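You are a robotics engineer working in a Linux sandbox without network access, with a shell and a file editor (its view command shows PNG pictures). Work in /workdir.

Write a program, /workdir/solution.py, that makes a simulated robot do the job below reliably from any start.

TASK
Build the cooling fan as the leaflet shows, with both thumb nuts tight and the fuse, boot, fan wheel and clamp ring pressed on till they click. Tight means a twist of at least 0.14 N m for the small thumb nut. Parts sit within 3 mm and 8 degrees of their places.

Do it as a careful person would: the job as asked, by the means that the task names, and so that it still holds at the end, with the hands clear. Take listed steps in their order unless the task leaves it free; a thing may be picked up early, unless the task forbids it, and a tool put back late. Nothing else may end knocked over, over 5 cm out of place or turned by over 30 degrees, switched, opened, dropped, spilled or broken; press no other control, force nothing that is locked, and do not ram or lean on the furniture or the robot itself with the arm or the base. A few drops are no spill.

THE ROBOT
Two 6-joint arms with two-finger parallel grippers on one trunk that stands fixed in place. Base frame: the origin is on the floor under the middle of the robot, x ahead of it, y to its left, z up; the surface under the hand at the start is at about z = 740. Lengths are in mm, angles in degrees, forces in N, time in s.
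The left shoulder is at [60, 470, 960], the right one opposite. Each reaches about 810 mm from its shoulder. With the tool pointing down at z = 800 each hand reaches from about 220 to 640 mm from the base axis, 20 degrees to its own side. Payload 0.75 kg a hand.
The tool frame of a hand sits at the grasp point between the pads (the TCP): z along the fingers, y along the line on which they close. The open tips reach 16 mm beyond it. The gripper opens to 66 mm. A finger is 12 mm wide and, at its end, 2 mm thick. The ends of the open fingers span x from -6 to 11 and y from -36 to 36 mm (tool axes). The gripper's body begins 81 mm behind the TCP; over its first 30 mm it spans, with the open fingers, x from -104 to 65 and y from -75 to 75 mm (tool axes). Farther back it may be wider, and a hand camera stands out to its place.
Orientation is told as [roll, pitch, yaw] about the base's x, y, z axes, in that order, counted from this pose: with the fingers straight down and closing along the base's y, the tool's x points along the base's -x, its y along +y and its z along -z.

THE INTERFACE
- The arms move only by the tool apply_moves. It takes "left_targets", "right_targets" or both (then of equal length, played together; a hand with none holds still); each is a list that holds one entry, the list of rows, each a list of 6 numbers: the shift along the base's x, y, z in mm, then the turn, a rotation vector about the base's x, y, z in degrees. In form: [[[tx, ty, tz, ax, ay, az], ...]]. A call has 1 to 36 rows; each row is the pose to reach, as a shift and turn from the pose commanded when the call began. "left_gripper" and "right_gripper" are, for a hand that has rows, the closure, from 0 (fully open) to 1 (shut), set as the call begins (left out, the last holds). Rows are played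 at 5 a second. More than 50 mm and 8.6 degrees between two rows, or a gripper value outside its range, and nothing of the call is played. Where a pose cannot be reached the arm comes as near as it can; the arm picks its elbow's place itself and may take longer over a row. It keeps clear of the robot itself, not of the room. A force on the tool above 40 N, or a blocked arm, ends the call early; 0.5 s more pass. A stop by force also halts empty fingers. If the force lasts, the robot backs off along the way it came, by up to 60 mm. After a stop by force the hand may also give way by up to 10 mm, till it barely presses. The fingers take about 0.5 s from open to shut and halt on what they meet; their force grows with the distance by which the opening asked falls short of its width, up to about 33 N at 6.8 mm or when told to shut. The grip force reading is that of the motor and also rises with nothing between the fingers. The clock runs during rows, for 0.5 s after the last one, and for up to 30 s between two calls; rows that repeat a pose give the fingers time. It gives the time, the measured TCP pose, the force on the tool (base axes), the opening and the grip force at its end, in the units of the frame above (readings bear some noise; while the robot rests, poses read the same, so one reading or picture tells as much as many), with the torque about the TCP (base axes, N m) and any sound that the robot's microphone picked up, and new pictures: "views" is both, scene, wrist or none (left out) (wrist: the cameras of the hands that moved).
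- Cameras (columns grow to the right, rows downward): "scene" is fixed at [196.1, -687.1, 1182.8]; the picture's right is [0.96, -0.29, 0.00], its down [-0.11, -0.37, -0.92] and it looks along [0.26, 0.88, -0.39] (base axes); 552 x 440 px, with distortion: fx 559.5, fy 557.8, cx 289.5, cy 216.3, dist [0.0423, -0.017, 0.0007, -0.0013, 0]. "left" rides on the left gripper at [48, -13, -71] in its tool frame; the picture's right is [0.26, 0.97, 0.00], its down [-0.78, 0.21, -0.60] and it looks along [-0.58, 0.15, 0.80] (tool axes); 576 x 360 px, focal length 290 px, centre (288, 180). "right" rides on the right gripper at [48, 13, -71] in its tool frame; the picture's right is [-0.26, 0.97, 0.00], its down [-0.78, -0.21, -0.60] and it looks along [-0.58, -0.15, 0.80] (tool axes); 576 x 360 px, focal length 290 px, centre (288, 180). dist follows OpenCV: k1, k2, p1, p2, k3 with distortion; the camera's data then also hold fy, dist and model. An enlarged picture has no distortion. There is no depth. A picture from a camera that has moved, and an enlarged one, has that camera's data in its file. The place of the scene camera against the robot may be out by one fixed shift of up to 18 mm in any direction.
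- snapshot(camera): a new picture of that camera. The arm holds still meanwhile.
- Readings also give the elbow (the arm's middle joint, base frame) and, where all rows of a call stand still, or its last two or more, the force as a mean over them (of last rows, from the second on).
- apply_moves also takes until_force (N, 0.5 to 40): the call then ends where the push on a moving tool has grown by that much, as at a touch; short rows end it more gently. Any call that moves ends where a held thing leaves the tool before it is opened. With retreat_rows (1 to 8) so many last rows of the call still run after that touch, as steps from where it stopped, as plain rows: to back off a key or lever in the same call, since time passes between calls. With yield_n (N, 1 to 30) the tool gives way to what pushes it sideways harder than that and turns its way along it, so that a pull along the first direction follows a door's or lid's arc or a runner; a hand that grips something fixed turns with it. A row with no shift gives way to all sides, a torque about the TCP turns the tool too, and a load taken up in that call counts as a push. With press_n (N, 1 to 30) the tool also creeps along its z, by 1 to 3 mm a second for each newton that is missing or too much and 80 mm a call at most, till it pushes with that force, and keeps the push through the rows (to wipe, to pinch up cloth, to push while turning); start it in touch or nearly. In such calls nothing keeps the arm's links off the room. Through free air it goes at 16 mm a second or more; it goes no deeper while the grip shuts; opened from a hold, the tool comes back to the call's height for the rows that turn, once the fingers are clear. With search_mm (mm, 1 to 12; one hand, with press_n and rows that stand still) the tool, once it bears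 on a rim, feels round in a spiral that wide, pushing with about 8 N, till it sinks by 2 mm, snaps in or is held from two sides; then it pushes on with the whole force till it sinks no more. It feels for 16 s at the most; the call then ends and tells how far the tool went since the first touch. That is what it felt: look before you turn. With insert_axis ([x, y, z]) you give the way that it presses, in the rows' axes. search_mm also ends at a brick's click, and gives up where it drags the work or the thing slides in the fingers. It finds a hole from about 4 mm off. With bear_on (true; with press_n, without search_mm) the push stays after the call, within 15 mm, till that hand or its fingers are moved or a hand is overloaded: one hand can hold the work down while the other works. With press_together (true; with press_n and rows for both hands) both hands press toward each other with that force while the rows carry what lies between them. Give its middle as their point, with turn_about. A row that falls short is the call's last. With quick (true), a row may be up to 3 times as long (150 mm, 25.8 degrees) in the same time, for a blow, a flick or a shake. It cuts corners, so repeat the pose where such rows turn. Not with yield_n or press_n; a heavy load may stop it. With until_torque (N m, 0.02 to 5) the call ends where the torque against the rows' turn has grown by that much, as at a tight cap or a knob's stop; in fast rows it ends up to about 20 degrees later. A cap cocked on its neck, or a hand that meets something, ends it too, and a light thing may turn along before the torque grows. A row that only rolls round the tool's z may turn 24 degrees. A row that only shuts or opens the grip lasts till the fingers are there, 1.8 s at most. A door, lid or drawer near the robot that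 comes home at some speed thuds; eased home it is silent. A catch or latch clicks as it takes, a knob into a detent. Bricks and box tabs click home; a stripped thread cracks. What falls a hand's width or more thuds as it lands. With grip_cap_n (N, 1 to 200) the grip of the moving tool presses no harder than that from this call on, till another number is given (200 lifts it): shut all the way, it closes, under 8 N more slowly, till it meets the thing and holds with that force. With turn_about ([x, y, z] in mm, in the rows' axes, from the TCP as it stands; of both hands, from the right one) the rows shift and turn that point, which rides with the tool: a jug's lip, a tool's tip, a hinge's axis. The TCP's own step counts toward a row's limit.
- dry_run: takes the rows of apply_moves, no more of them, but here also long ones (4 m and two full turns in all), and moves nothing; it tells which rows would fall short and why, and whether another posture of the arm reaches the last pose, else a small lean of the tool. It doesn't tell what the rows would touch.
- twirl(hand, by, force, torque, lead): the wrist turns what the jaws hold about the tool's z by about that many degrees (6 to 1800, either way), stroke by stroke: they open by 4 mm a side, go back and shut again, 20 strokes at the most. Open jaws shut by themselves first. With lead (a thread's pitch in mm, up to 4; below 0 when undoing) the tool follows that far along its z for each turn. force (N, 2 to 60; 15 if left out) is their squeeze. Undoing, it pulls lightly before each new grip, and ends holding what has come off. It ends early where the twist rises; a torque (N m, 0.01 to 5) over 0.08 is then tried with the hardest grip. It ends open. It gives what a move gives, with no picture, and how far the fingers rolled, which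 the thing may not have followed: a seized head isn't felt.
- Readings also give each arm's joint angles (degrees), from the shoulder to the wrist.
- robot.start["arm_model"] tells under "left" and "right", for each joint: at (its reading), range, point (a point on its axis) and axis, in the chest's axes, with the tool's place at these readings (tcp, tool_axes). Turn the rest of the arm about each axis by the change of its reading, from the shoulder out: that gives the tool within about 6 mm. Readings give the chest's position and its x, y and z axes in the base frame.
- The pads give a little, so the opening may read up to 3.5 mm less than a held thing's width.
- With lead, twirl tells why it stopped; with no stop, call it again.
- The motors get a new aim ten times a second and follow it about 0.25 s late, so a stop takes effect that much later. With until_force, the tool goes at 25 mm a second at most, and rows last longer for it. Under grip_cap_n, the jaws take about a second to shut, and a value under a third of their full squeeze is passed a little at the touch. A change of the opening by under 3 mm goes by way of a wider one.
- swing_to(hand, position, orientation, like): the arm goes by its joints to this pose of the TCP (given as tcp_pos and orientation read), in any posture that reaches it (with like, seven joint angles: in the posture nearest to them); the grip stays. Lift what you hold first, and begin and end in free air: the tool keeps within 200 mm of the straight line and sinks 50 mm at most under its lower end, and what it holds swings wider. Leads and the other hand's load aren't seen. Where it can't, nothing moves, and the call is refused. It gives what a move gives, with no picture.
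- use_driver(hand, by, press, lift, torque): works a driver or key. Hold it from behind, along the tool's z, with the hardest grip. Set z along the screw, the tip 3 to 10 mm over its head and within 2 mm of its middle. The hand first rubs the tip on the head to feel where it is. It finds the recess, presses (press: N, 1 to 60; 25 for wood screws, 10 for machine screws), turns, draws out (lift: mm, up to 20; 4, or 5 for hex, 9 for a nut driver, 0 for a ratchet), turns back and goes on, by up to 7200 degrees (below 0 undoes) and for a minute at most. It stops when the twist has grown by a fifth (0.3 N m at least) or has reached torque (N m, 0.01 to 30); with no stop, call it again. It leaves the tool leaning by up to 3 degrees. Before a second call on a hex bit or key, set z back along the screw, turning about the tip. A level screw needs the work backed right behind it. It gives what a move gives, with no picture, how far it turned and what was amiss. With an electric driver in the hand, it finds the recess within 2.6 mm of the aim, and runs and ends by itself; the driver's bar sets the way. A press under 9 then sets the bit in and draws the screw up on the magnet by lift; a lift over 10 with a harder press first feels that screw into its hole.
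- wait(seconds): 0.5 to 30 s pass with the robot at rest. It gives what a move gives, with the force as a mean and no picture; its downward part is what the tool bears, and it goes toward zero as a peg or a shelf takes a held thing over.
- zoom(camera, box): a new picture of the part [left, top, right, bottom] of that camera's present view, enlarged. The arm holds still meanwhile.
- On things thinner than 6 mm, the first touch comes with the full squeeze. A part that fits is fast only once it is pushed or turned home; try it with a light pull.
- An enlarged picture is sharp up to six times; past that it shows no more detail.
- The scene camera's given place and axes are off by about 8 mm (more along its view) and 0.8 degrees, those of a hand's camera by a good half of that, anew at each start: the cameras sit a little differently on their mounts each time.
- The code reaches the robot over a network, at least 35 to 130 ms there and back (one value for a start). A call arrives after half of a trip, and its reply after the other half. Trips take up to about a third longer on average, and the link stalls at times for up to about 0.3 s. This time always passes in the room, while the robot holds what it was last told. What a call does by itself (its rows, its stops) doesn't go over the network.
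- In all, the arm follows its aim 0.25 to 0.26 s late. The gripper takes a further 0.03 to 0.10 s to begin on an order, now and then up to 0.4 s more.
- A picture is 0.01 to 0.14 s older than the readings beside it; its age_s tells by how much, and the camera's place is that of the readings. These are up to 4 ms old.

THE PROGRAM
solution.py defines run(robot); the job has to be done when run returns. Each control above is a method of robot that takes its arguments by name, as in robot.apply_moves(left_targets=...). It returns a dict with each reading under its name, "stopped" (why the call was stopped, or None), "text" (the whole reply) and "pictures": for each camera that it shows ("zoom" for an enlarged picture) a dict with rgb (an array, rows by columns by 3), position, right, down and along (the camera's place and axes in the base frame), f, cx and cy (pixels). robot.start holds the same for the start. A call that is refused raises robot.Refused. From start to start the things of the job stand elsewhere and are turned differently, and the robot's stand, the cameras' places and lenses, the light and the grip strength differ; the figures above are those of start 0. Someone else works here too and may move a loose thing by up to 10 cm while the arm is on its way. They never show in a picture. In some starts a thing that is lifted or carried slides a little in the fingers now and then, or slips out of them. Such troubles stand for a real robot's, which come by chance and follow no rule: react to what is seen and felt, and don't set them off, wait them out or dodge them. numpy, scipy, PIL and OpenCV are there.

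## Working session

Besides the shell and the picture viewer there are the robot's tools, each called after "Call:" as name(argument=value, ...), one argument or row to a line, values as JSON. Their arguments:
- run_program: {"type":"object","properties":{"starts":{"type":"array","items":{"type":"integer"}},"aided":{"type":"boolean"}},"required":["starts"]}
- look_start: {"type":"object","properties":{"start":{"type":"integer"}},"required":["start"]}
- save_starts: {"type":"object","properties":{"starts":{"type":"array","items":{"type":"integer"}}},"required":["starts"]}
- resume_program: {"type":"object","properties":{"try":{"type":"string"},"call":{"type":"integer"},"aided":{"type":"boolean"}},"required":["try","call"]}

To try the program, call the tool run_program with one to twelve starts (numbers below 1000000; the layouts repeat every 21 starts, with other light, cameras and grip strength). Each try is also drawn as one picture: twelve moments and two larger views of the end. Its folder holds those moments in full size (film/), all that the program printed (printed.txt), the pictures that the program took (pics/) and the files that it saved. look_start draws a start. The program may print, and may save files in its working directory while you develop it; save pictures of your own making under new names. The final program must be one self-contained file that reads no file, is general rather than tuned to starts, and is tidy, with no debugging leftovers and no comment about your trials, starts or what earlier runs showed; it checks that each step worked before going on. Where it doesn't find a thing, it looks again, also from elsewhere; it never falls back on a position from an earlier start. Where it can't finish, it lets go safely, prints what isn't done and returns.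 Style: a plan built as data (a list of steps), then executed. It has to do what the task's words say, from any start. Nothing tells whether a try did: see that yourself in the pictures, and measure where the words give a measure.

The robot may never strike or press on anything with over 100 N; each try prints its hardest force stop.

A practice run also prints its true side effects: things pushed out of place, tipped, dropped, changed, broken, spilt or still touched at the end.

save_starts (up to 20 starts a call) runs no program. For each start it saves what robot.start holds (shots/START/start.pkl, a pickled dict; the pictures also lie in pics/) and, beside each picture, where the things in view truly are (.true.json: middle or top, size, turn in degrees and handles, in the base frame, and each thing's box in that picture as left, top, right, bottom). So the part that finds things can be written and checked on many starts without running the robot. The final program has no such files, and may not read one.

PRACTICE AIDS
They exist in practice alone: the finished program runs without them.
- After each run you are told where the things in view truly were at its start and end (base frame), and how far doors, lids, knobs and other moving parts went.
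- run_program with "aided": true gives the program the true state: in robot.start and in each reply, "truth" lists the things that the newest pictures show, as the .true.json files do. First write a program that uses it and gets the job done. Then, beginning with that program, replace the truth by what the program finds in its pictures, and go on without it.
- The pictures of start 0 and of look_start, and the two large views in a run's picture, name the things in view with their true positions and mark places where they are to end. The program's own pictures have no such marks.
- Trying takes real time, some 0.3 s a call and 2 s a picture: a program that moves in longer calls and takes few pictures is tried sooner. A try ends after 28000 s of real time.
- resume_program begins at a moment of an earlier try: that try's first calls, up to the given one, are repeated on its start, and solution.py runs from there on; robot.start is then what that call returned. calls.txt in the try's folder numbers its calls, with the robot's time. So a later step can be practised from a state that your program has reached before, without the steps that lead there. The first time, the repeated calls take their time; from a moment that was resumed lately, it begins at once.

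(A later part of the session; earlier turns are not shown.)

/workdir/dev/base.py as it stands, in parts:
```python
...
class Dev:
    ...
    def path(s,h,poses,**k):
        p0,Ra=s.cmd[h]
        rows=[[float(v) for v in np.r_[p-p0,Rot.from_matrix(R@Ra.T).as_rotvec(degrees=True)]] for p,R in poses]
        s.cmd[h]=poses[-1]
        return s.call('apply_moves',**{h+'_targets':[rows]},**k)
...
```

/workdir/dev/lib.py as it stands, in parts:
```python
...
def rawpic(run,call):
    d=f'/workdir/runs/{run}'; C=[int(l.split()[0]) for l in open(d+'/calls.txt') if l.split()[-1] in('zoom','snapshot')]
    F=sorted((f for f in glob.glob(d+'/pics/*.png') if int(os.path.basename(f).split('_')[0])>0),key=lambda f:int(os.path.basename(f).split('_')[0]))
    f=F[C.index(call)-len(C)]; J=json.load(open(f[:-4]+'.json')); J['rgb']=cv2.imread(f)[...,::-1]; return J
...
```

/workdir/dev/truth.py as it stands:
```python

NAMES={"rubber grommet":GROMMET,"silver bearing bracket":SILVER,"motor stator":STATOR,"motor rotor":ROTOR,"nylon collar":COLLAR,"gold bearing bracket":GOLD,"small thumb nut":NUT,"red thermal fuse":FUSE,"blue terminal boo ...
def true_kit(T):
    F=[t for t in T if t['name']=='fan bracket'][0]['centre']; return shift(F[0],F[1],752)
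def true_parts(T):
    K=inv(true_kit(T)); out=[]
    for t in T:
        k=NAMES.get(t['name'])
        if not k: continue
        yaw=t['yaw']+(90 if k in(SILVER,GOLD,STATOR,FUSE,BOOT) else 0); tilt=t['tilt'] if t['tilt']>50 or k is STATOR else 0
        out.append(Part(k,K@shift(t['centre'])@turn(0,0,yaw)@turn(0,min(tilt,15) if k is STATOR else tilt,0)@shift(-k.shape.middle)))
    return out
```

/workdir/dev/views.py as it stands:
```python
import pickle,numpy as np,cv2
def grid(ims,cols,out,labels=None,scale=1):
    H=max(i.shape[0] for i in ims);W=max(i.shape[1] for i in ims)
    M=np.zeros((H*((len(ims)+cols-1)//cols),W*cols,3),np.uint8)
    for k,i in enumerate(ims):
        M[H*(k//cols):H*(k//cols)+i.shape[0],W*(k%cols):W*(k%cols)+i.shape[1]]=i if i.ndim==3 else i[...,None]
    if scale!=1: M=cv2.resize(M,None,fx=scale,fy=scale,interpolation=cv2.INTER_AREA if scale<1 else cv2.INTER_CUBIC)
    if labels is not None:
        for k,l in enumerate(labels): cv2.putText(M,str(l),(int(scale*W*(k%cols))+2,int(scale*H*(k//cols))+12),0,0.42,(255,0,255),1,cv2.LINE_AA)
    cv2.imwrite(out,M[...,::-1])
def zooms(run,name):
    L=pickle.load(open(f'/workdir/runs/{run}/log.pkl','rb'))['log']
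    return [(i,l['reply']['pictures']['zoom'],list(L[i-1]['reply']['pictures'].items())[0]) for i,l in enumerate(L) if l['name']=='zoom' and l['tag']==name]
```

Call:
run_program(
  starts=[211,233,255,277,299,321,345,371,393,415],
  aided=false,
)

```text
start 211: the program ran to its end; ended at 1664 s after 1259 calls; force stops 0; side effects: none; picture: runs/050_start211/film.png
truly, at the start (base frame, mm): rubber grommet middle [438.0, 182.0, 757.0], turned -22.0 degrees; rubber grommet middle [407.0, 30.0, 748.0], turned -89.0 degrees; silver bearing bracket middle [482.0, 105.0, 758.0], turned -74.0 degrees; motor stator middle [583.0, 131.0, 772.0], turned 104.0 degrees; motor rotor middle [353.0, -96.0, 755.0], turned -88.0 degrees; nylon collar middle [517.0, 276.0, 744.0], turned -165.0 degrees; gold bearing bracket middle [406.0, 103.0, 758.0], turned 24.0 degrees; small thumb nut middle [439.0, -229.0, 761.0], turned -57.0 degrees; small thumb nut middle [429.0, -271.0, 761.0], turned -95.0 degrees; red thermal fuse middle [364.0, -259.0, 748.0], turned 23.0 degrees; blue terminal boot middle [704.0, -256.0, 745.0], turned 95.0 degrees; fan wheel middle [480.0, -377.0, 760.0], turned -72.0 degrees; clamp ring middle [561.0, -176.0, 756.0], turned -49.0 degrees; fan bracket middle [562.0, -40.0, 794.0], turned -90.0 degrees; fan job board middle [555.0, -40.0, 752.0], turned -90.0 degrees
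truly, at the end (base frame, mm): rubber grommet middle [525.0, -93.0, 775.0], turned 47.0 degrees; rubber grommet middle [531.0, -30.0, 775.0], turned 97.0 degrees; silver bearing bracket middle [529.0, -62.0, 786.0], turned -96.0 degrees; motor stator middle [545.0, -64.0, 803.0], turned -97.0 degrees; motor rotor middle [528.0, -62.0, 823.0], turned 98.0 degrees; gold bearing bracket middle [528.0, -61.0, 818.0], turned 84.0 degrees; small thumb nut middle [532.0, -30.0, 835.0], turned -14.0 degrees; small thumb nut middle [525.0, -94.0, 835.0], turned -114.0 degrees; red thermal fuse middle [567.0, -56.0, 825.0], turned -99.0 degrees; blue terminal boot middle [564.0, -78.0, 824.0], turned -97.0 degrees; fan wheel middle [527.0, -62.0, 863.0], turned -15.0 degrees; clamp ring middle [527.0, -62.0, 879.0], turned -53.0 degrees; fan bracket middle [540.0, -63.0, 794.0], turned -96.0 degrees; fan job board middle [555.0, -40.0, 752.0], turned -90.0 degrees
truly, parts that move: second window handle turns from 0 (shut) to 90 (open) degrees: 0 at the start, 0 to 0 on the way, 0 at the end
The fan is built.

start 233: the program ran to its end; ended at 1841 s after 1417 calls; force stops 0; side effects: none; picture: runs/050_start233/film.png
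truly, at the start (base frame, mm): rubber grommet middle [600.0, 209.0, 757.0], turned 4.0 degrees; rubber grommet middle [517.0, 204.0, 757.0], turned 82.0 degrees; silver bearing bracket middle [491.0, 2.0, 758.0], turned 12.0 degrees; motor stator middle [434.0, 81.0, 762.0], turned 85.0 degrees; motor rotor middle [654.0, 262.0, 781.0], turned -177.0 degrees; nylon collar middle [577.0, -184.0, 756.0], turned 27.0 degrees; gold bearing bracket middle [501.0, -71.0, 762.0], turned -105.0 degrees; small thumb nut middle [501.0, -365.0, 749.0], turned -30.0 degrees; small thumb nut middle [414.0, -55.0, 749.0], turned 85.0 degrees; red thermal fuse middle [612.0, -151.0, 760.0], turned 4.0 degrees; blue terminal boot middle [618.0, -345.0, 748.0], turned 157.0 degrees; fan wheel middle [502.0, -285.0, 772.0], turned -1.0 degrees; clamp ring middle [453.0, -172.0, 749.0], turned 86.0 degrees; fan bracket middle [612.0, -40.0, 794.0], turned -90.0 degrees; fan job board middle [605.0, -40.0, 752.0], turned -90.0 degrees
truly, at the end (base frame, mm): rubber grommet middle [554.0, -5.0, 775.0], turned 34.0 degrees; rubber grommet middle [561.0, -69.0, 775.0], turned 13.0 degrees; silver bearing bracket middle [557.0, -37.0, 786.0], turned 96.0 degrees; motor stator middle [574.0, -35.0, 803.0], turned -85.0 degrees; motor rotor middle [557.0, -37.0, 823.0], turned 139.0 degrees; nylon collar middle [558.0, -37.0, 813.0], turned 0.0 degrees; gold bearing bracket middle [557.0, -37.0, 818.0], turned -84.0 degrees; small thumb nut middle [561.0, -69.0, 835.0], turned 68.0 degrees; small thumb nut middle [554.0, -5.0, 835.0], turned 81.0 degrees; red thermal fuse middle [594.0, -22.0, 824.0], turned 94.0 degrees; blue terminal boot middle [596.0, -44.0, 824.0], turned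 93.0 degrees; fan wheel middle [557.0, -37.0, 863.0], turned -77.0 degrees; clamp ring middle [557.0, -37.0, 879.0], turned -109.0 degrees; fan bracket middle [569.0, -36.0, 794.0], turned -84.0 degrees; fan job board middle [605.0, -40.0, 752.0], turned -90.0 degrees
The fan is built.

start 255: the program ran to its end; ended at 1551 s after 1239 calls; force stops 0; side effects: none; picture: runs/050_start255/film.png
truly, at the start (base frame, mm): rubber grommet middle [539.0, 274.0, 757.0], turned -32.0 degrees; rubber grommet middle [502.0, 449.0, 748.0], turned 1.0 degrees; silver bearing bracket middle [297.0, 394.0, 746.0], turned 106.0 degrees; motor stator middle [383.0, 301.0, 761.0], turned -12.0 degrees; motor rotor middle [625.0, 504.0, 755.0], turned -177.0 degrees; nylon collar middle [667.0, 226.0, 756.0], turned 32.0 degrees; gold bearing bracket middle [403.0, 191.0, 758.0], turned -31.0 degrees; small thumb nut middle [405.0, 131.0, 751.0], turned -102.0 degrees; small thumb nut middle [381.0, 76.0, 749.0], turned -15.0 degrees; red thermal fuse middle [593.0, -101.0, 760.0], turned -179.0 degrees; blue terminal boot middle [367.0, -106.0, 748.0], turned -95.0 degrees; fan wheel middle [597.0, -9.0, 773.0], turned -48.0 degrees; clamp ring middle [575.0, -171.0, 744.0], turned 74.0 degrees; fan bracket middle [562.0, 160.0, 794.0], turned -90.0 degrees; fan job board middle [555.0, 160.0, 752.0], turned -90.0 degrees
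truly, at the end (base frame, mm): rubber grommet middle [551.0, 127.0, 775.0], turned -22.0 degrees; silver bearing bracket middle [551.0, 160.0, 786.0], turned -90.0 degrees; motor stator middle [567.0, 160.0, 803.0], turned -90.0 degrees; motor rotor middle [550.0, 160.0, 823.0], turned 128.0 degrees; nylon collar middle [550.0, 160.0, 813.0], turned 10.0 degrees; gold bearing bracket middle [550.0, 160.0, 818.0], turned 90.0 degrees; small thumb nut middle [551.0, 192.0, 835.0], turned -160.0 degrees; small thumb nut middle [551.0, 128.0, 835.0], turned -43.0 degrees; red thermal fuse middle [588.0, 171.0, 824.0], turned -90.0 degrees; blue terminal boot middle [588.0, 149.0, 824.0], turned -92.0 degrees; fan wheel middle [550.0, 160.0, 863.0], turned -5.0 degrees; clamp ring middle [550.0, 160.0, 879.0], turned 172.0 degrees; fan bracket middle [563.0, 160.0, 794.0], turned -90.0 degrees; fan job board middle [555.0, 160.0, 752.0], turned -90.0 degrees
The fan is built.

start 277: the program ran to its end; ended at 1302 s after 1039 calls; force stops 0; side effects: none; picture: runs/050_start277/film.png
truly, at the start (base frame, mm): rubber grommet middle [456.0, 188.0, 757.0], turned -16.0 degrees; rubber grommet middle [499.0, 295.0, 757.0], turned 57.0 degrees; silver bearing bracket middle [360.0, 357.0, 754.0], turned -55.0 degrees; motor stator middle [310.0, 250.0, 758.0], turned 16.0 degrees; motor rotor middle [420.0, -58.0, 793.0], turned 113.0 degrees; nylon collar middle [540.0, 201.0, 756.0], turned -108.0 degrees; gold bearing bracket middle [560.0, -103.0, 762.0], turned -90.0 degrees; small thumb nut middle [443.0, 276.0, 761.0], turned 16.0 degrees; small thumb nut middle [352.0, -70.0, 749.0], turned 61.0 degrees; red thermal fuse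 middle [422.0, -234.0, 748.0], turned 76.0 degrees; blue terminal boot middle [383.0, 17.0, 760.0], turned 134.0 degrees; fan wheel middle [587.0, -236.0, 761.0], turned 13.0 degrees; clamp ring middle [275.0, -245.0, 744.0], turned -126.0 degrees; fan bracket middle [512.0, 60.0, 794.0], turned -90.0 degrees; fan job board middle [505.0, 60.0, 752.0], turned -90.0 degrees
truly, at the end (base frame, mm): rubber grommet middle [499.0, 90.0, 775.0], turned 16.0 degrees; rubber grommet middle [498.0, 25.0, 775.0], turned 76.0 degrees; silver bearing bracket middle [499.0, 58.0, 786.0], turned 89.0 degrees; motor stator middle [515.0, 58.0, 803.0], turned -91.0 degrees; motor rotor middle [498.0, 58.0, 823.0], turned 113.0 degrees; nylon collar middle [499.0, 58.0, 813.0], turned -124.0 degrees; gold bearing bracket middle [498.0, 58.0, 818.0], turned -91.0 degrees; small thumb nut middle [499.0, 90.0, 835.0], turned -37.0 degrees; small thumb nut middle [498.0, 26.0, 835.0], turned -3.0 degrees; red thermal fuse middle [537.0, 68.0, 824.0], turned 86.0 degrees; blue terminal boot middle [536.0, 46.0, 824.0], turned 87.0 degrees; fan wheel middle [498.0, 58.0, 863.0], turned 128.0 degrees; clamp ring middle [498.0, 58.0, 879.0], turned 59.0 degrees; fan bracket middle [510.0, 57.0, 794.0], turned -91.0 degrees; fan job board middle [505.0, 60.0, 752.0], turned -90.0 degrees
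The fan is built.

start 299: the program ran to its end; ended at 1386 s after 1087 calls; force stops 0; side effects: none; picture: runs/050_start299/film.png
truly, at the start (base frame, mm): rubber grommet middle [454.0, -57.0, 757.0], turned -126.0 degrees; rubber grommet middle [417.0, 360.0, 745.0], turned -168.0 degrees; silver bearing bracket middle [353.0, 50.0, 746.0], turned -111.0 degrees; motor stator middle [622.0, 220.0, 772.0], turned -90.0 degrees; motor rotor middle [642.0, 365.0, 755.0], turned -177.0 degrees; nylon collar middle [579.0, 321.0, 744.0], turned 98.0 degrees; gold bearing bracket middle [547.0, 134.0, 762.0], turned 42.0 degrees; small thumb nut middle [654.0, -106.0, 761.0], turned -156.0 degrees; small thumb nut middle [421.0, 137.0, 761.0], turned 82.0 degrees; red thermal fuse middle [540.0, -112.0, 760.0], turned 104.0 degrees; blue terminal boot middle [438.0, -292.0, 748.0], turned 107.0 degrees; fan wheel middle [620.0, -190.0, 772.0], turned -90.0 degrees; clamp ring middle [575.0, -280.0, 744.0], turned -180.0 degrees; fan bracket middle [562.0, 10.0, 794.0], turned -90.0 degrees; fan job board middle [555.0, 10.0, 752.0], turned -90.0 degrees
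truly, at the end (base frame, mm): rubber grommet middle [520.0, 35.0, 775.0], turned -102.0 degrees; rubber grommet middle [513.0, -28.0, 775.0], turned -98.0 degrees; silver bearing bracket middle [517.0, 4.0, 786.0], turned -96.0 degrees; motor stator middle [534.0, 3.0, 803.0], turned -95.0 degrees; motor rotor middle [517.0, 4.0, 823.0], turned 9.0 degrees; nylon collar middle [517.0, 4.0, 813.0], turned 114.0 degrees; gold bearing bracket middle [517.0, 4.0, 818.0], turned -96.0 degrees; small thumb nut middle [513.0, -28.0, 835.0], turned 125.0 degrees; small thumb nut middle [520.0, 36.0, 835.0], turned 30.0 degrees; red thermal fuse middle [556.0, 12.0, 824.0], turned -92.0 degrees; blue terminal boot middle [554.0, -10.0, 824.0], turned 84.0 degrees; fan wheel middle [517.0, 4.0, 863.0], turned -85.0 degrees; clamp ring middle [517.0, 4.0, 879.0], turned 160.0 degrees; fan bracket middle [529.0, 3.0, 794.0], turned -96.0 degrees; fan job board middle [555.0, 10.0, 752.0], turned -90.0 degrees
The fan is built.

start 321: the program ran to its end; ended at 1339 s after 1067 calls; force stops 0; side effects: none; picture: runs/050_start321/film.png
truly, at the start (base frame, mm): rubber grommet middle [384.0, 135.0, 757.0], turned 1.0 degrees; rubber grommet middle [631.0, 280.0, 757.0], turned -101.0 degrees; silver bearing bracket middle [357.0, 231.0, 756.0], turned -170.0 degrees; motor stator middle [395.0, 370.0, 761.0], turned -101.0 degrees; motor rotor middle [349.0, 62.0, 781.0], turned -58.0 degrees; nylon collar middle [464.0, 210.0, 756.0], turned 95.0 degrees; gold bearing bracket middle [313.0, 190.0, 750.0], turned -175.0 degrees; small thumb nut middle [306.0, 119.0, 749.0], turned -45.0 degrees; small thumb nut middle [426.0, -214.0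, 761.0], turned -133.0 degrees; red thermal fuse middle [349.0, -58.0, 748.0], turned 156.0 degrees; blue terminal boot middle [406.0, 80.0, 760.0], turned 169.0 degrees; fan wheel middle [557.0, -251.0, 761.0], turned 105.0 degrees; clamp ring middle [580.0, -62.0, 756.0], turned 178.0 degrees; fan bracket middle [512.0, 60.0, 794.0], turned -90.0 degrees; fan job board middle [505.0, 60.0, 752.0], turned -90.0 degrees
truly, at the end (base frame, mm): rubber grommet middle [500.0, 92.0, 775.0], turned 4.0 degrees; rubber grommet middle [500.0, 28.0, 775.0], turned -107.0 degrees; silver bearing bracket middle [500.0, 60.0, 786.0], turned -90.0 degrees; motor stator middle [517.0, 60.0, 803.0], turned -90.0 degrees; motor rotor middle [500.0, 59.0, 823.0], turned -54.0 degrees; nylon collar middle [500.0, 60.0, 813.0], turned 43.0 degrees; gold bearing bracket middle [500.0, 60.0, 818.0], turned 90.0 degrees; small thumb nut middle [500.0, 92.0, 835.0], turned -72.0 degrees; small thumb nut middle [500.0, 28.0, 835.0], turned -57.0 degrees; red thermal fuse middle [538.0, 71.0, 824.0], turned 85.0 degrees; blue terminal boot middle [538.0, 49.0, 824.0], turned -93.0 degrees; fan wheel middle [500.0, 60.0, 863.0], turned -154.0 degrees; clamp ring middle [500.0, 60.0, 879.0], turned -141.0 degrees; fan bracket middle [512.0, 60.0, 794.0], turned -90.0 degrees; fan job board middle [505.0, 60.0, 752.0], turned -90.0 degrees
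truly, parts that move: second window handle turns from 0 (shut) to 90 (open) degrees: 0 at the start, 0 to 0 on the way, 0 at the end
The fan is built.

start 345: the program ran to its end; ended at 1638 s after 1243 calls; force stops 0; side effects: none; picture: runs/050_start345/film.png
truly, at the start (base frame, mm): rubber grommet middle [482.0, 81.0, 757.0], turned 100.0 degrees; rubber grommet middle [672.0, 180.0, 757.0], turned -156.0 degrees; silver bearing bracket middle [529.0, 294.0, 746.0], turned -104.0 degrees; motor stator middle [371.0, 245.0, 758.0], turned -18.0 degrees; motor rotor middle [390.0, 150.0, 781.0], turned -38.0 degrees; nylon collar middle [555.0, 134.0, 756.0], turned -74.0 degrees; gold bearing bracket middle [394.0, -330.0, 749.0], turned -107.0 degrees; small thumb nut middle [458.0, -378.0, 749.0], turned -140.0 degrees; small thumb nut middle [515.0, -328.0, 751.0], turned 56.0 degrees; red thermal fuse middle [447.0, -328.0, 748.0], turned 2.0 degrees; blue terminal boot middle [416.0, -252.0, 760.0], turned 104.0 degrees; fan wheel middle [629.0, -311.0, 772.0], turned -115.0 degrees; clamp ring middle [449.0, 90.0, 756.0], turned 80.0 degrees; fan bracket middle [562.0, -40.0, 794.0], turned -90.0 degrees; fan job board middle [555.0, -40.0, 752.0], turned -90.0 degrees
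truly, at the end (base frame, mm): rubber grommet middle [537.0, -21.0, 775.0], turned 164.0 degrees; rubber grommet middle [532.0, -84.0, 775.0], turned 163.0 degrees; silver bearing bracket middle [535.0, -53.0, 786.0], turned -95.0 degrees; motor stator middle [552.0, -54.0, 803.0], turned -95.0 degrees; motor rotor middle [535.0, -53.0, 823.0], turned -38.0 degrees; nylon collar middle [534.0, -52.0, 813.0], turned -33.0 degrees; gold bearing bracket middle [534.0, -52.0, 818.0], turned 85.0 degrees; small thumb nut middle [532.0, -85.0, 835.0], turned -120.0 degrees; small thumb nut middle [537.0, -21.0, 835.0], turned -176.0 degrees; red thermal fuse middle [574.0, -45.0, 824.0], turned 89.0 degrees; blue terminal boot middle [572.0, -67.0, 824.0], turned -95.0 degrees; fan wheel middle [534.0, -53.0, 862.0], turned -85.0 degrees; clamp ring middle [534.0, -53.0, 879.0], turned 71.0 degrees; fan bracket middle [547.0, -54.0, 794.0], turned -95.0 degrees; fan job board middle [555.0, -40.0, 752.0], turned -90.0 degrees
The fan is built.

start 371: the program ran to its end; ended at 1377 s after 1083 calls; force stops 0; side effects: none; picture: runs/050_start371/film.png
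truly, at the start (base frame, mm): rubber grommet middle [369.0, 11.0, 745.0], turned 7.0 degrees; rubber grommet middle [374.0, 223.0, 745.0], turned -23.0 degrees; silver bearing bracket middle [459.0, 214.0, 758.0], turned 59.0 degrees; motor stator middle [635.0, 255.0, 772.0], turned -5.0 degrees; motor rotor middle [566.0, 135.0, 793.0], turned 24.0 degrees; nylon collar middle [509.0, 120.0, 756.0], turned 167.0 degrees; gold bearing bracket middle [359.0, -80.0, 750.0], turned -20.0 degrees; small thumb nut middle [397.0, -189.0, 750.0], turned 110.0 degrees; small thumb nut middle [423.0, 5.0, 761.0], turned -97.0 degrees; red thermal fuse middle [459.0, -299.0, 748.0], turned 63.0 degrees; blue terminal boot middle [474.0, -293.0, 745.0], turned -4.0 degrees; fan wheel middle [620.0, -213.0, 772.0], turned 119.0 degrees; clamp ring middle [358.0, 167.0, 744.0], turned 158.0 degrees; fan bracket middle [562.0, 10.0, 794.0], turned -90.0 degrees; fan job board middle [555.0, 10.0, 752.0], turned -90.0 degrees
truly, at the end (base frame, mm): rubber grommet middle [525.0, 18.0, 775.0], turned 37.0 degrees; rubber grommet middle [523.0, -46.0, 775.0], turned 77.0 degrees; silver bearing bracket middle [524.0, -14.0, 786.0], turned -92.0 degrees; motor stator middle [541.0, -15.0, 803.0], turned -92.0 degrees; motor rotor middle [524.0, -14.0, 823.0], turned 15.0 degrees; nylon collar middle [525.0, -14.0, 813.0], turned -160.0 degrees; gold bearing bracket middle [524.0, -14.0, 818.0], turned -93.0 degrees; small thumb nut middle [522.0, -46.0, 835.0], turned -18.0 degrees; small thumb nut middle [525.0, 18.0, 835.0], turned -119.0 degrees; red thermal fuse middle [562.0, -5.0, 824.0], turned 88.0 degrees; blue terminal boot middle [561.0, -27.0, 824.0], turned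 -93.0 degrees; fan wheel middle [524.0, -14.0, 863.0], turned 132.0 degrees; clamp ring middle [524.0, -14.0, 879.0], turned 71.0 degrees; fan bracket middle [536.0, -15.0, 794.0], turned -92.0 degrees; fan job board middle [555.0, 10.0, 752.0], turned -90.0 degrees
truly, parts that move: second window handle turns from 0 (shut) to 90 (open) degrees: 0 at the start, 0 to 0 on the way, 0 at the end
The fan is built.

start 393: the program ran to its end; ended at 1405 s after 1059 calls; force stops 0; side effects: none; picture: runs/050_start393/film.png
truly, at the start (base frame, mm): rubber grommet middle [366.0, -24.0, 757.0], turned -45.0 degrees; rubber grommet middle [317.0, 223.0, 745.0], turned 33.0 degrees; silver bearing bracket middle [487.0, 341.0, 746.0], turned 67.0 degrees; motor stator middle [390.0, 89.0, 770.0], turned 103.0 degrees; motor rotor middle [331.0, 172.0, 781.0], turned 72.0 degrees; nylon collar middle [519.0, -174.0, 756.0], turned -170.0 degrees; gold bearing bracket middle [365.0, -109.0, 758.0], turned 173.0 degrees; small thumb nut middle [624.0, 48.0, 761.0], turned -136.0 degrees; small thumb nut middle [610.0, -160.0, 761.0], turned -116.0 degrees; red thermal fuse middle [356.0, -204.0, 745.0], turned 1.0 degrees; blue terminal boot middle [479.0, -325.0, 748.0], turned 26.0 degrees; fan wheel middle [581.0, -284.0, 769.0], turned 65.0 degrees; clamp ring middle [406.0, -168.0, 756.0], turned -16.0 degrees; fan bracket middle [512.0, 10.0, 794.0], turned -90.0 degrees; fan job board middle [505.0, 10.0, 752.0], turned -90.0 degrees
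truly, at the end (base frame, mm): rubber grommet middle [500.0, 41.0, 775.0], turned -4.0 degrees; rubber grommet middle [499.0, -23.0, 775.0], turned 125.0 degrees; silver bearing bracket middle [500.0, 9.0, 786.0], turned 89.0 degrees; motor stator middle [517.0, 9.0, 803.0], turned -90.0 degrees; motor rotor middle [500.0, 9.0, 823.0], turned 109.0 degrees; nylon collar middle [500.0, 9.0, 813.0], turned -143.0 degrees; gold bearing bracket middle [500.0, 9.0, 818.0], turned 90.0 degrees; small thumb nut middle [500.0, 41.0, 835.0], turned 116.0 degrees; small thumb nut middle [499.0, -23.0, 835.0], turned -145.0 degrees; red thermal fuse middle [538.0, 20.0, 824.0], turned -90.0 degrees; blue terminal boot middle [538.0, -2.0, 824.0], turned 90.0 degrees; fan wheel middle [500.0, 9.0, 863.0], turned -84.0 degrees; clamp ring middle [500.0, 9.0, 879.0], turned -133.0 degrees; fan bracket middle [512.0, 9.0, 794.0], turned -91.0 degrees; fan job board middle [505.0, 10.0, 752.0], turned -90.0 degrees
The fan is built.

start 415: the program ran to its end; ended at 1605 s after 1316 calls; force stops 0; side effects: none; picture: runs/050_start415/film.png
truly, at the start (base frame, mm): rubber grommet middle [424.0, 30.0, 757.0], turned 111.0 degrees; rubber grommet middle [474.0, 252.0, 757.0], turned -79.0 degrees; silver bearing bracket middle [344.0, 308.0, 746.0], turned 84.0 degrees; motor stator middle [646.0, 398.0, 770.0], turned -90.0 degrees; motor rotor middle [653.0, -23.0, 793.0], turned 131.0 degrees; nylon collar middle [436.0, 175.0, 756.0], turned 59.0 degrees; gold bearing bracket middle [387.0, 48.0, 750.0], turned -93.0 degrees; small thumb nut middle [604.0, -185.0, 749.0], turned 79.0 degrees; small thumb nut middle [500.0, -23.0, 761.0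], turned 83.0 degrees; red thermal fuse middle [472.0, 144.0, 760.0], turned -14.0 degrees; blue terminal boot middle [660.0, 140.0, 760.0], turned -84.0 degrees; fan wheel middle [515.0, -197.0, 761.0], turned 179.0 degrees; clamp ring middle [345.0, -112.0, 744.0], turned 65.0 degrees; fan bracket middle [562.0, 110.0, 794.0], turned -90.0 degrees; fan job board middle [555.0, 110.0, 752.0], turned -90.0 degrees
truly, at the end (base frame, mm): rubber grommet middle [552.0, 76.0, 775.0], turned 129.0 degrees; rubber grommet middle [551.0, 141.0, 775.0], turned -46.0 degrees; silver bearing bracket middle [551.0, 108.0, 786.0], turned -90.0 degrees; motor stator middle [568.0, 109.0, 803.0], turned -89.0 degrees; motor rotor middle [551.0, 108.0, 823.0], turned 70.0 degrees; nylon collar middle [551.0, 109.0, 813.0], turned 37.0 degrees; gold bearing bracket middle [551.0, 109.0, 818.0], turned -90.0 degrees; small thumb nut middle [552.0, 77.0, 835.0], turned 17.0 degrees; small thumb nut middle [551.0, 141.0, 835.0], turned 71.0 degrees; red thermal fuse middle [589.0, 120.0, 825.0], turned -93.0 degrees; blue terminal boot middle [590.0, 98.0, 824.0], turned -89.0 degrees; fan wheel middle [551.0, 108.0, 863.0], turned -78.0 degrees; clamp ring middle [551.0, 109.0, 879.0], turned 96.0 degrees; fan bracket middle [563.0, 109.0, 794.0], turned -90.0 degrees; fan job board middle [556.0, 110.0, 752.0], turned -90.0 degrees
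The fan is built.
```

```bash
cd /workdir; md5sum solution.py; sed -n '600,603p' runs/050_start211/calls.txt; cat runs/050_*/calls.txt | awk '{$1="";$2="";print}' | sort | uniq -c | sort -rn | head -20; cat runs/050_start211/printed.txt; ls runs/050_start211 runs/050_start211/film | tr '\n' ' '; cd dev; python - <<EOF
from lib import *
R=sorted(glob.glob('/workdir/runs/050_*')); ims=[]
for r in R:
    run=os.path.basename(r); C=[int(l.split()[0]) for l in open(r+'/calls.txt') if l.split()[-1]=='zoom']
    im=cv2.imread(sorted(glob.glob(r+'/film/*.png'))[-1])[...,::-1]; ims.append(cv2.resize(im,(400,320)))
grid(ims,4,'/tmp/a.png',[r[-3:] for r in R],1)
EOF
```

```text
8fd7b8da69f50d4ff0cef8d5be2d9c33  solution.py
600 667.2 s wait
601 667.4 s snapshot
602 667.5 s zoom
603 673.7 s apply_moves
   6120   s apply_moves
   2804   s zoom
   1609   s wait
   1254   s snapshot
     22   s swing_to
The fan is built.
runs/050_start211: calls.txt film film.png pics printed.txt solution.py  runs/050_start211/film: 00_0s.png 01_40s.png 02_89s.png 03_175s.png 04_252s.png 05_389s.png 06_557s.png 07_847s.png 08_993s.png 09_1165s.png 10_1435s.png 11_1664s.png 
```

View /tmp/a.png

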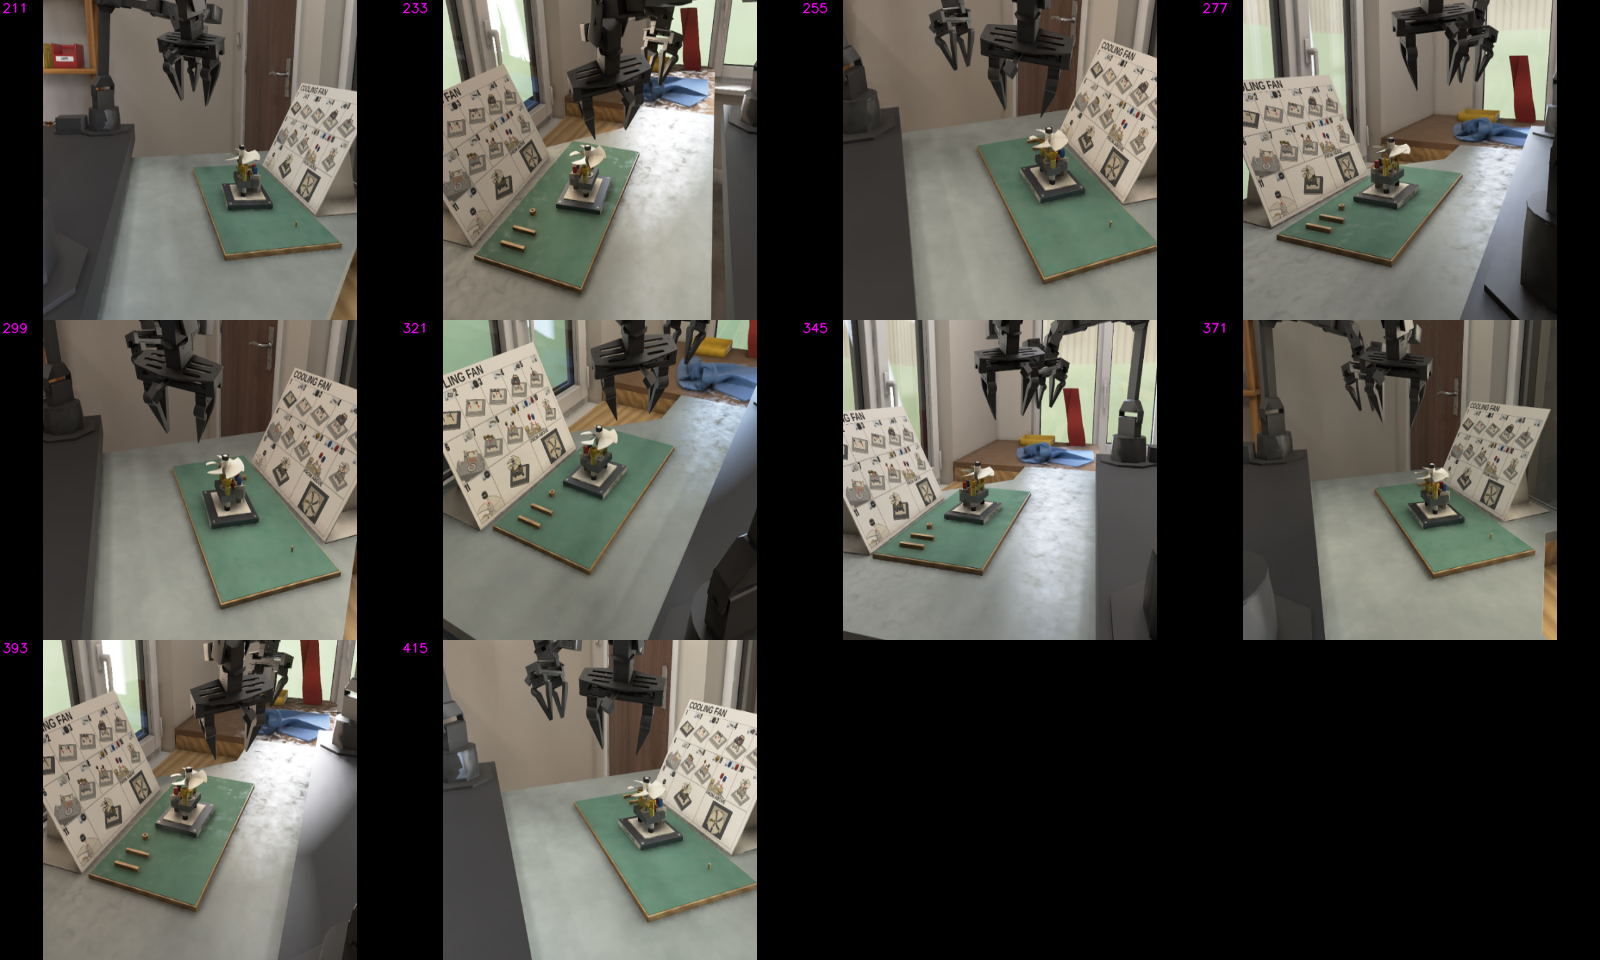

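```bash
cd /workdir/dev; python - <<EOF
from lib import *
import itertools
for r in sorted(glob.glob('/workdir/runs/050_*')):
    L=[l.split() for l in open(r+'/calls.txt')]; M=[]
    for k,g in itertools.groupby(L,key=lambda l:l[-1]):
        g=list(g)
        if k=='zoom' and len(g)>=5: M.append(int(g[0][0]))
    G=np.split(M,np.where(np.diff(M)>25)[0]+1); print(r[-3:],[(int(g[0]),len(g)) for g in G])
ims=[];lab=[]
for run,ts in (('050_start211',(700,740,780)),('050_start255',(270,300,330))):
    C=np.array([int(l.split()[0]) for l in open(f'/workdir/runs/{run}/calls.txt') if l.split()[-1]=='zoom'])
    for t in ts:
        c=int(C[abs(C-t).argmin()]); ims.append((255*(rawpic(run,c)['rgb']/255.)**.75).astype(np.uint8)); lab.append(f'{run[-3:]} c{c}')
grid(ims,3,'/tmp/a.png',lab,.8)
EOF
```

```text
211 [(30, 8), (355, 3)]
233 [(30, 8), (204, 3), (472, 3)]
255 [(30, 8)]
277 [(30, 8)]
299 [(30, 8), (833, 3)]
321 [(30, 8), (204, 3)]
345 [(30, 8), (442, 3)]
371 [(30, 8)]
393 [(30, 8)]
415 [(30, 8), (336, 8)]
```

View /tmp/a.png

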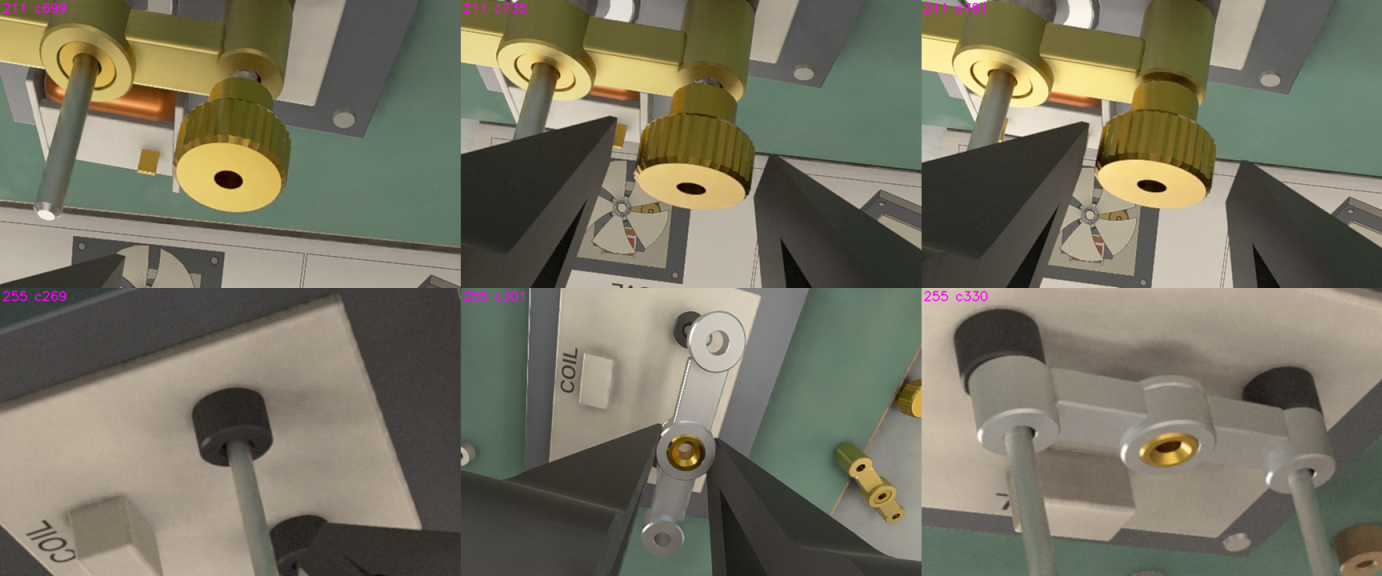

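```bash
cd /workdir/dev; python - <<EOF
from lib import *
ims=[];lab=[]
def add(run,c): ims.append((255*(rawpic(run,c)['rgb']/255.)**.75).astype(np.uint8)); lab.append(f'{run[-3:]} c{c}')
def Z(run): return np.array([int(l.split()[0]) for l in open(f'/workdir/runs/{run}/calls.txt') if l.split()[-1]=='zoom'])
for s,t in ((211,355),(233,204),(233,472),(299,833),(321,204),(345,442),(415,336)):
    run=f'050_start{s}'; C=Z(run); c=int(C[C<t][-1]); add(run,c)
    L=[l.split() for l in open(f'/workdir/runs/{run}/calls.txt')]; print(s,t,''.join(l[-1][0] for l in L if t-22<=int(l[0])<=t))
C=Z('050_start211')
for t in (570,580,590,625,640): add('050_start211',int(C[abs(C-t).argmin()]))
grid(ims,4,'/tmp/a.png',lab,.65)
EOF
```

```text
211 355 awszaaaaaawszawszwawwsz
233 204 aaaaaaaaawszzawszwawwsz
233 472 zawszawzaaaaaaawsaawwsz
299 833 aaaaaaawszaaaawszwawwsz
321 204 aaaaaaaaawszzawszwawwsz
345 442 wzaaaaaaaaawszawsaawwsz
415 336 wszaawszaaaaaaawszawwsz
```

View /tmp/a.png

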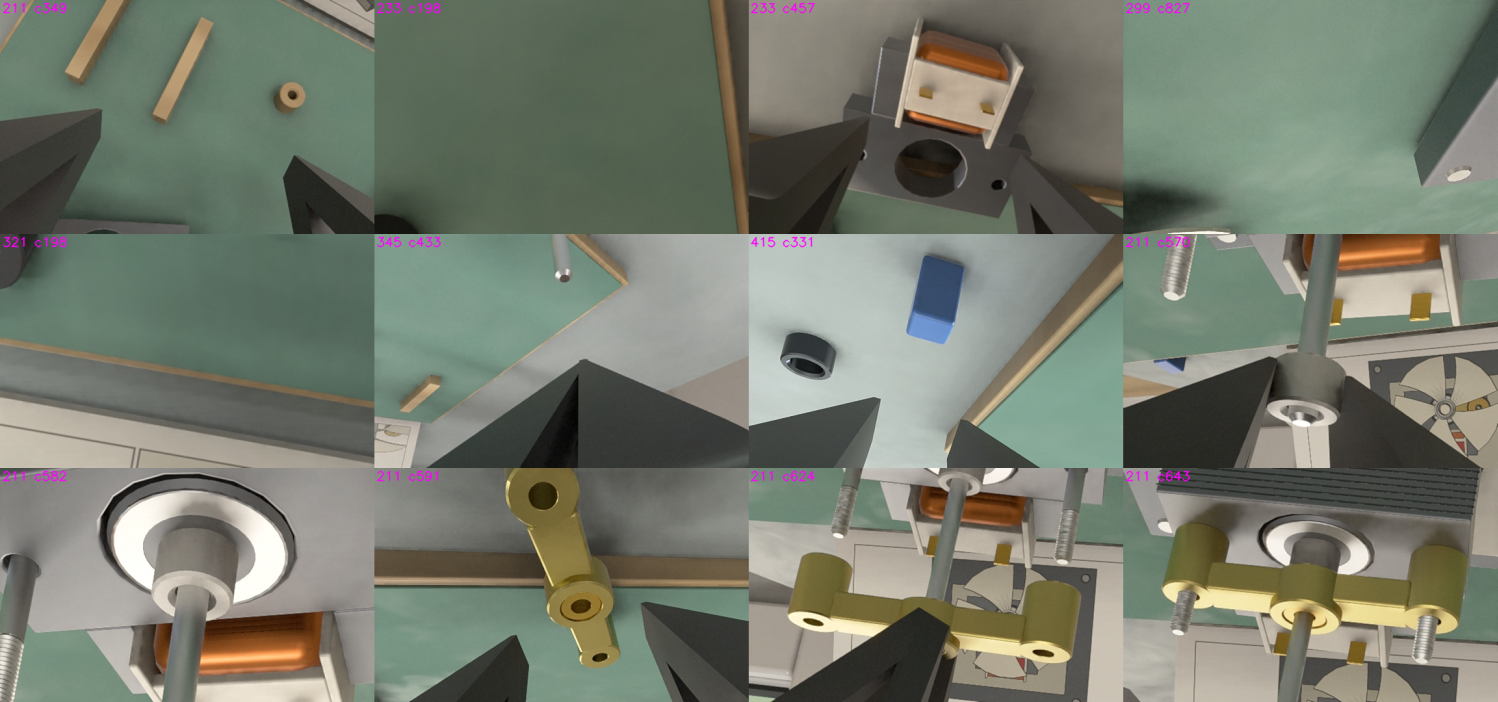

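```bash
cd /workdir/dev; python - <<EOF
from lib import *
ims=[];lab=[]
def add(run,c): ims.append((255*(rawpic(run,c)['rgb']/255.)**.75).astype(np.uint8)); lab.append(f'{run[-3:]} c{c}')
def Z(run,k): return np.array([int(l.split()[0]) for l in open(f'/workdir/runs/{run}/calls.txt') if l.split()[-1][0]==k and l.split()[-1]!='swing_to'])
for s,T in ((233,(('z',454),('s',466),('s',471),('z',515))),(345,(('z',421),('s',432),('s',441),('z',486))),(415,(('z',321),('s',335),('z',445),('z',456)))):
    run=f'050_start{s}'
    for k,t in T: C=Z(run,k); add(run,int(C[abs(C-t).argmin()]))
grid(ims,4,'/tmp/a.png',lab,.65)
EOF
```

```text
(no output)
```

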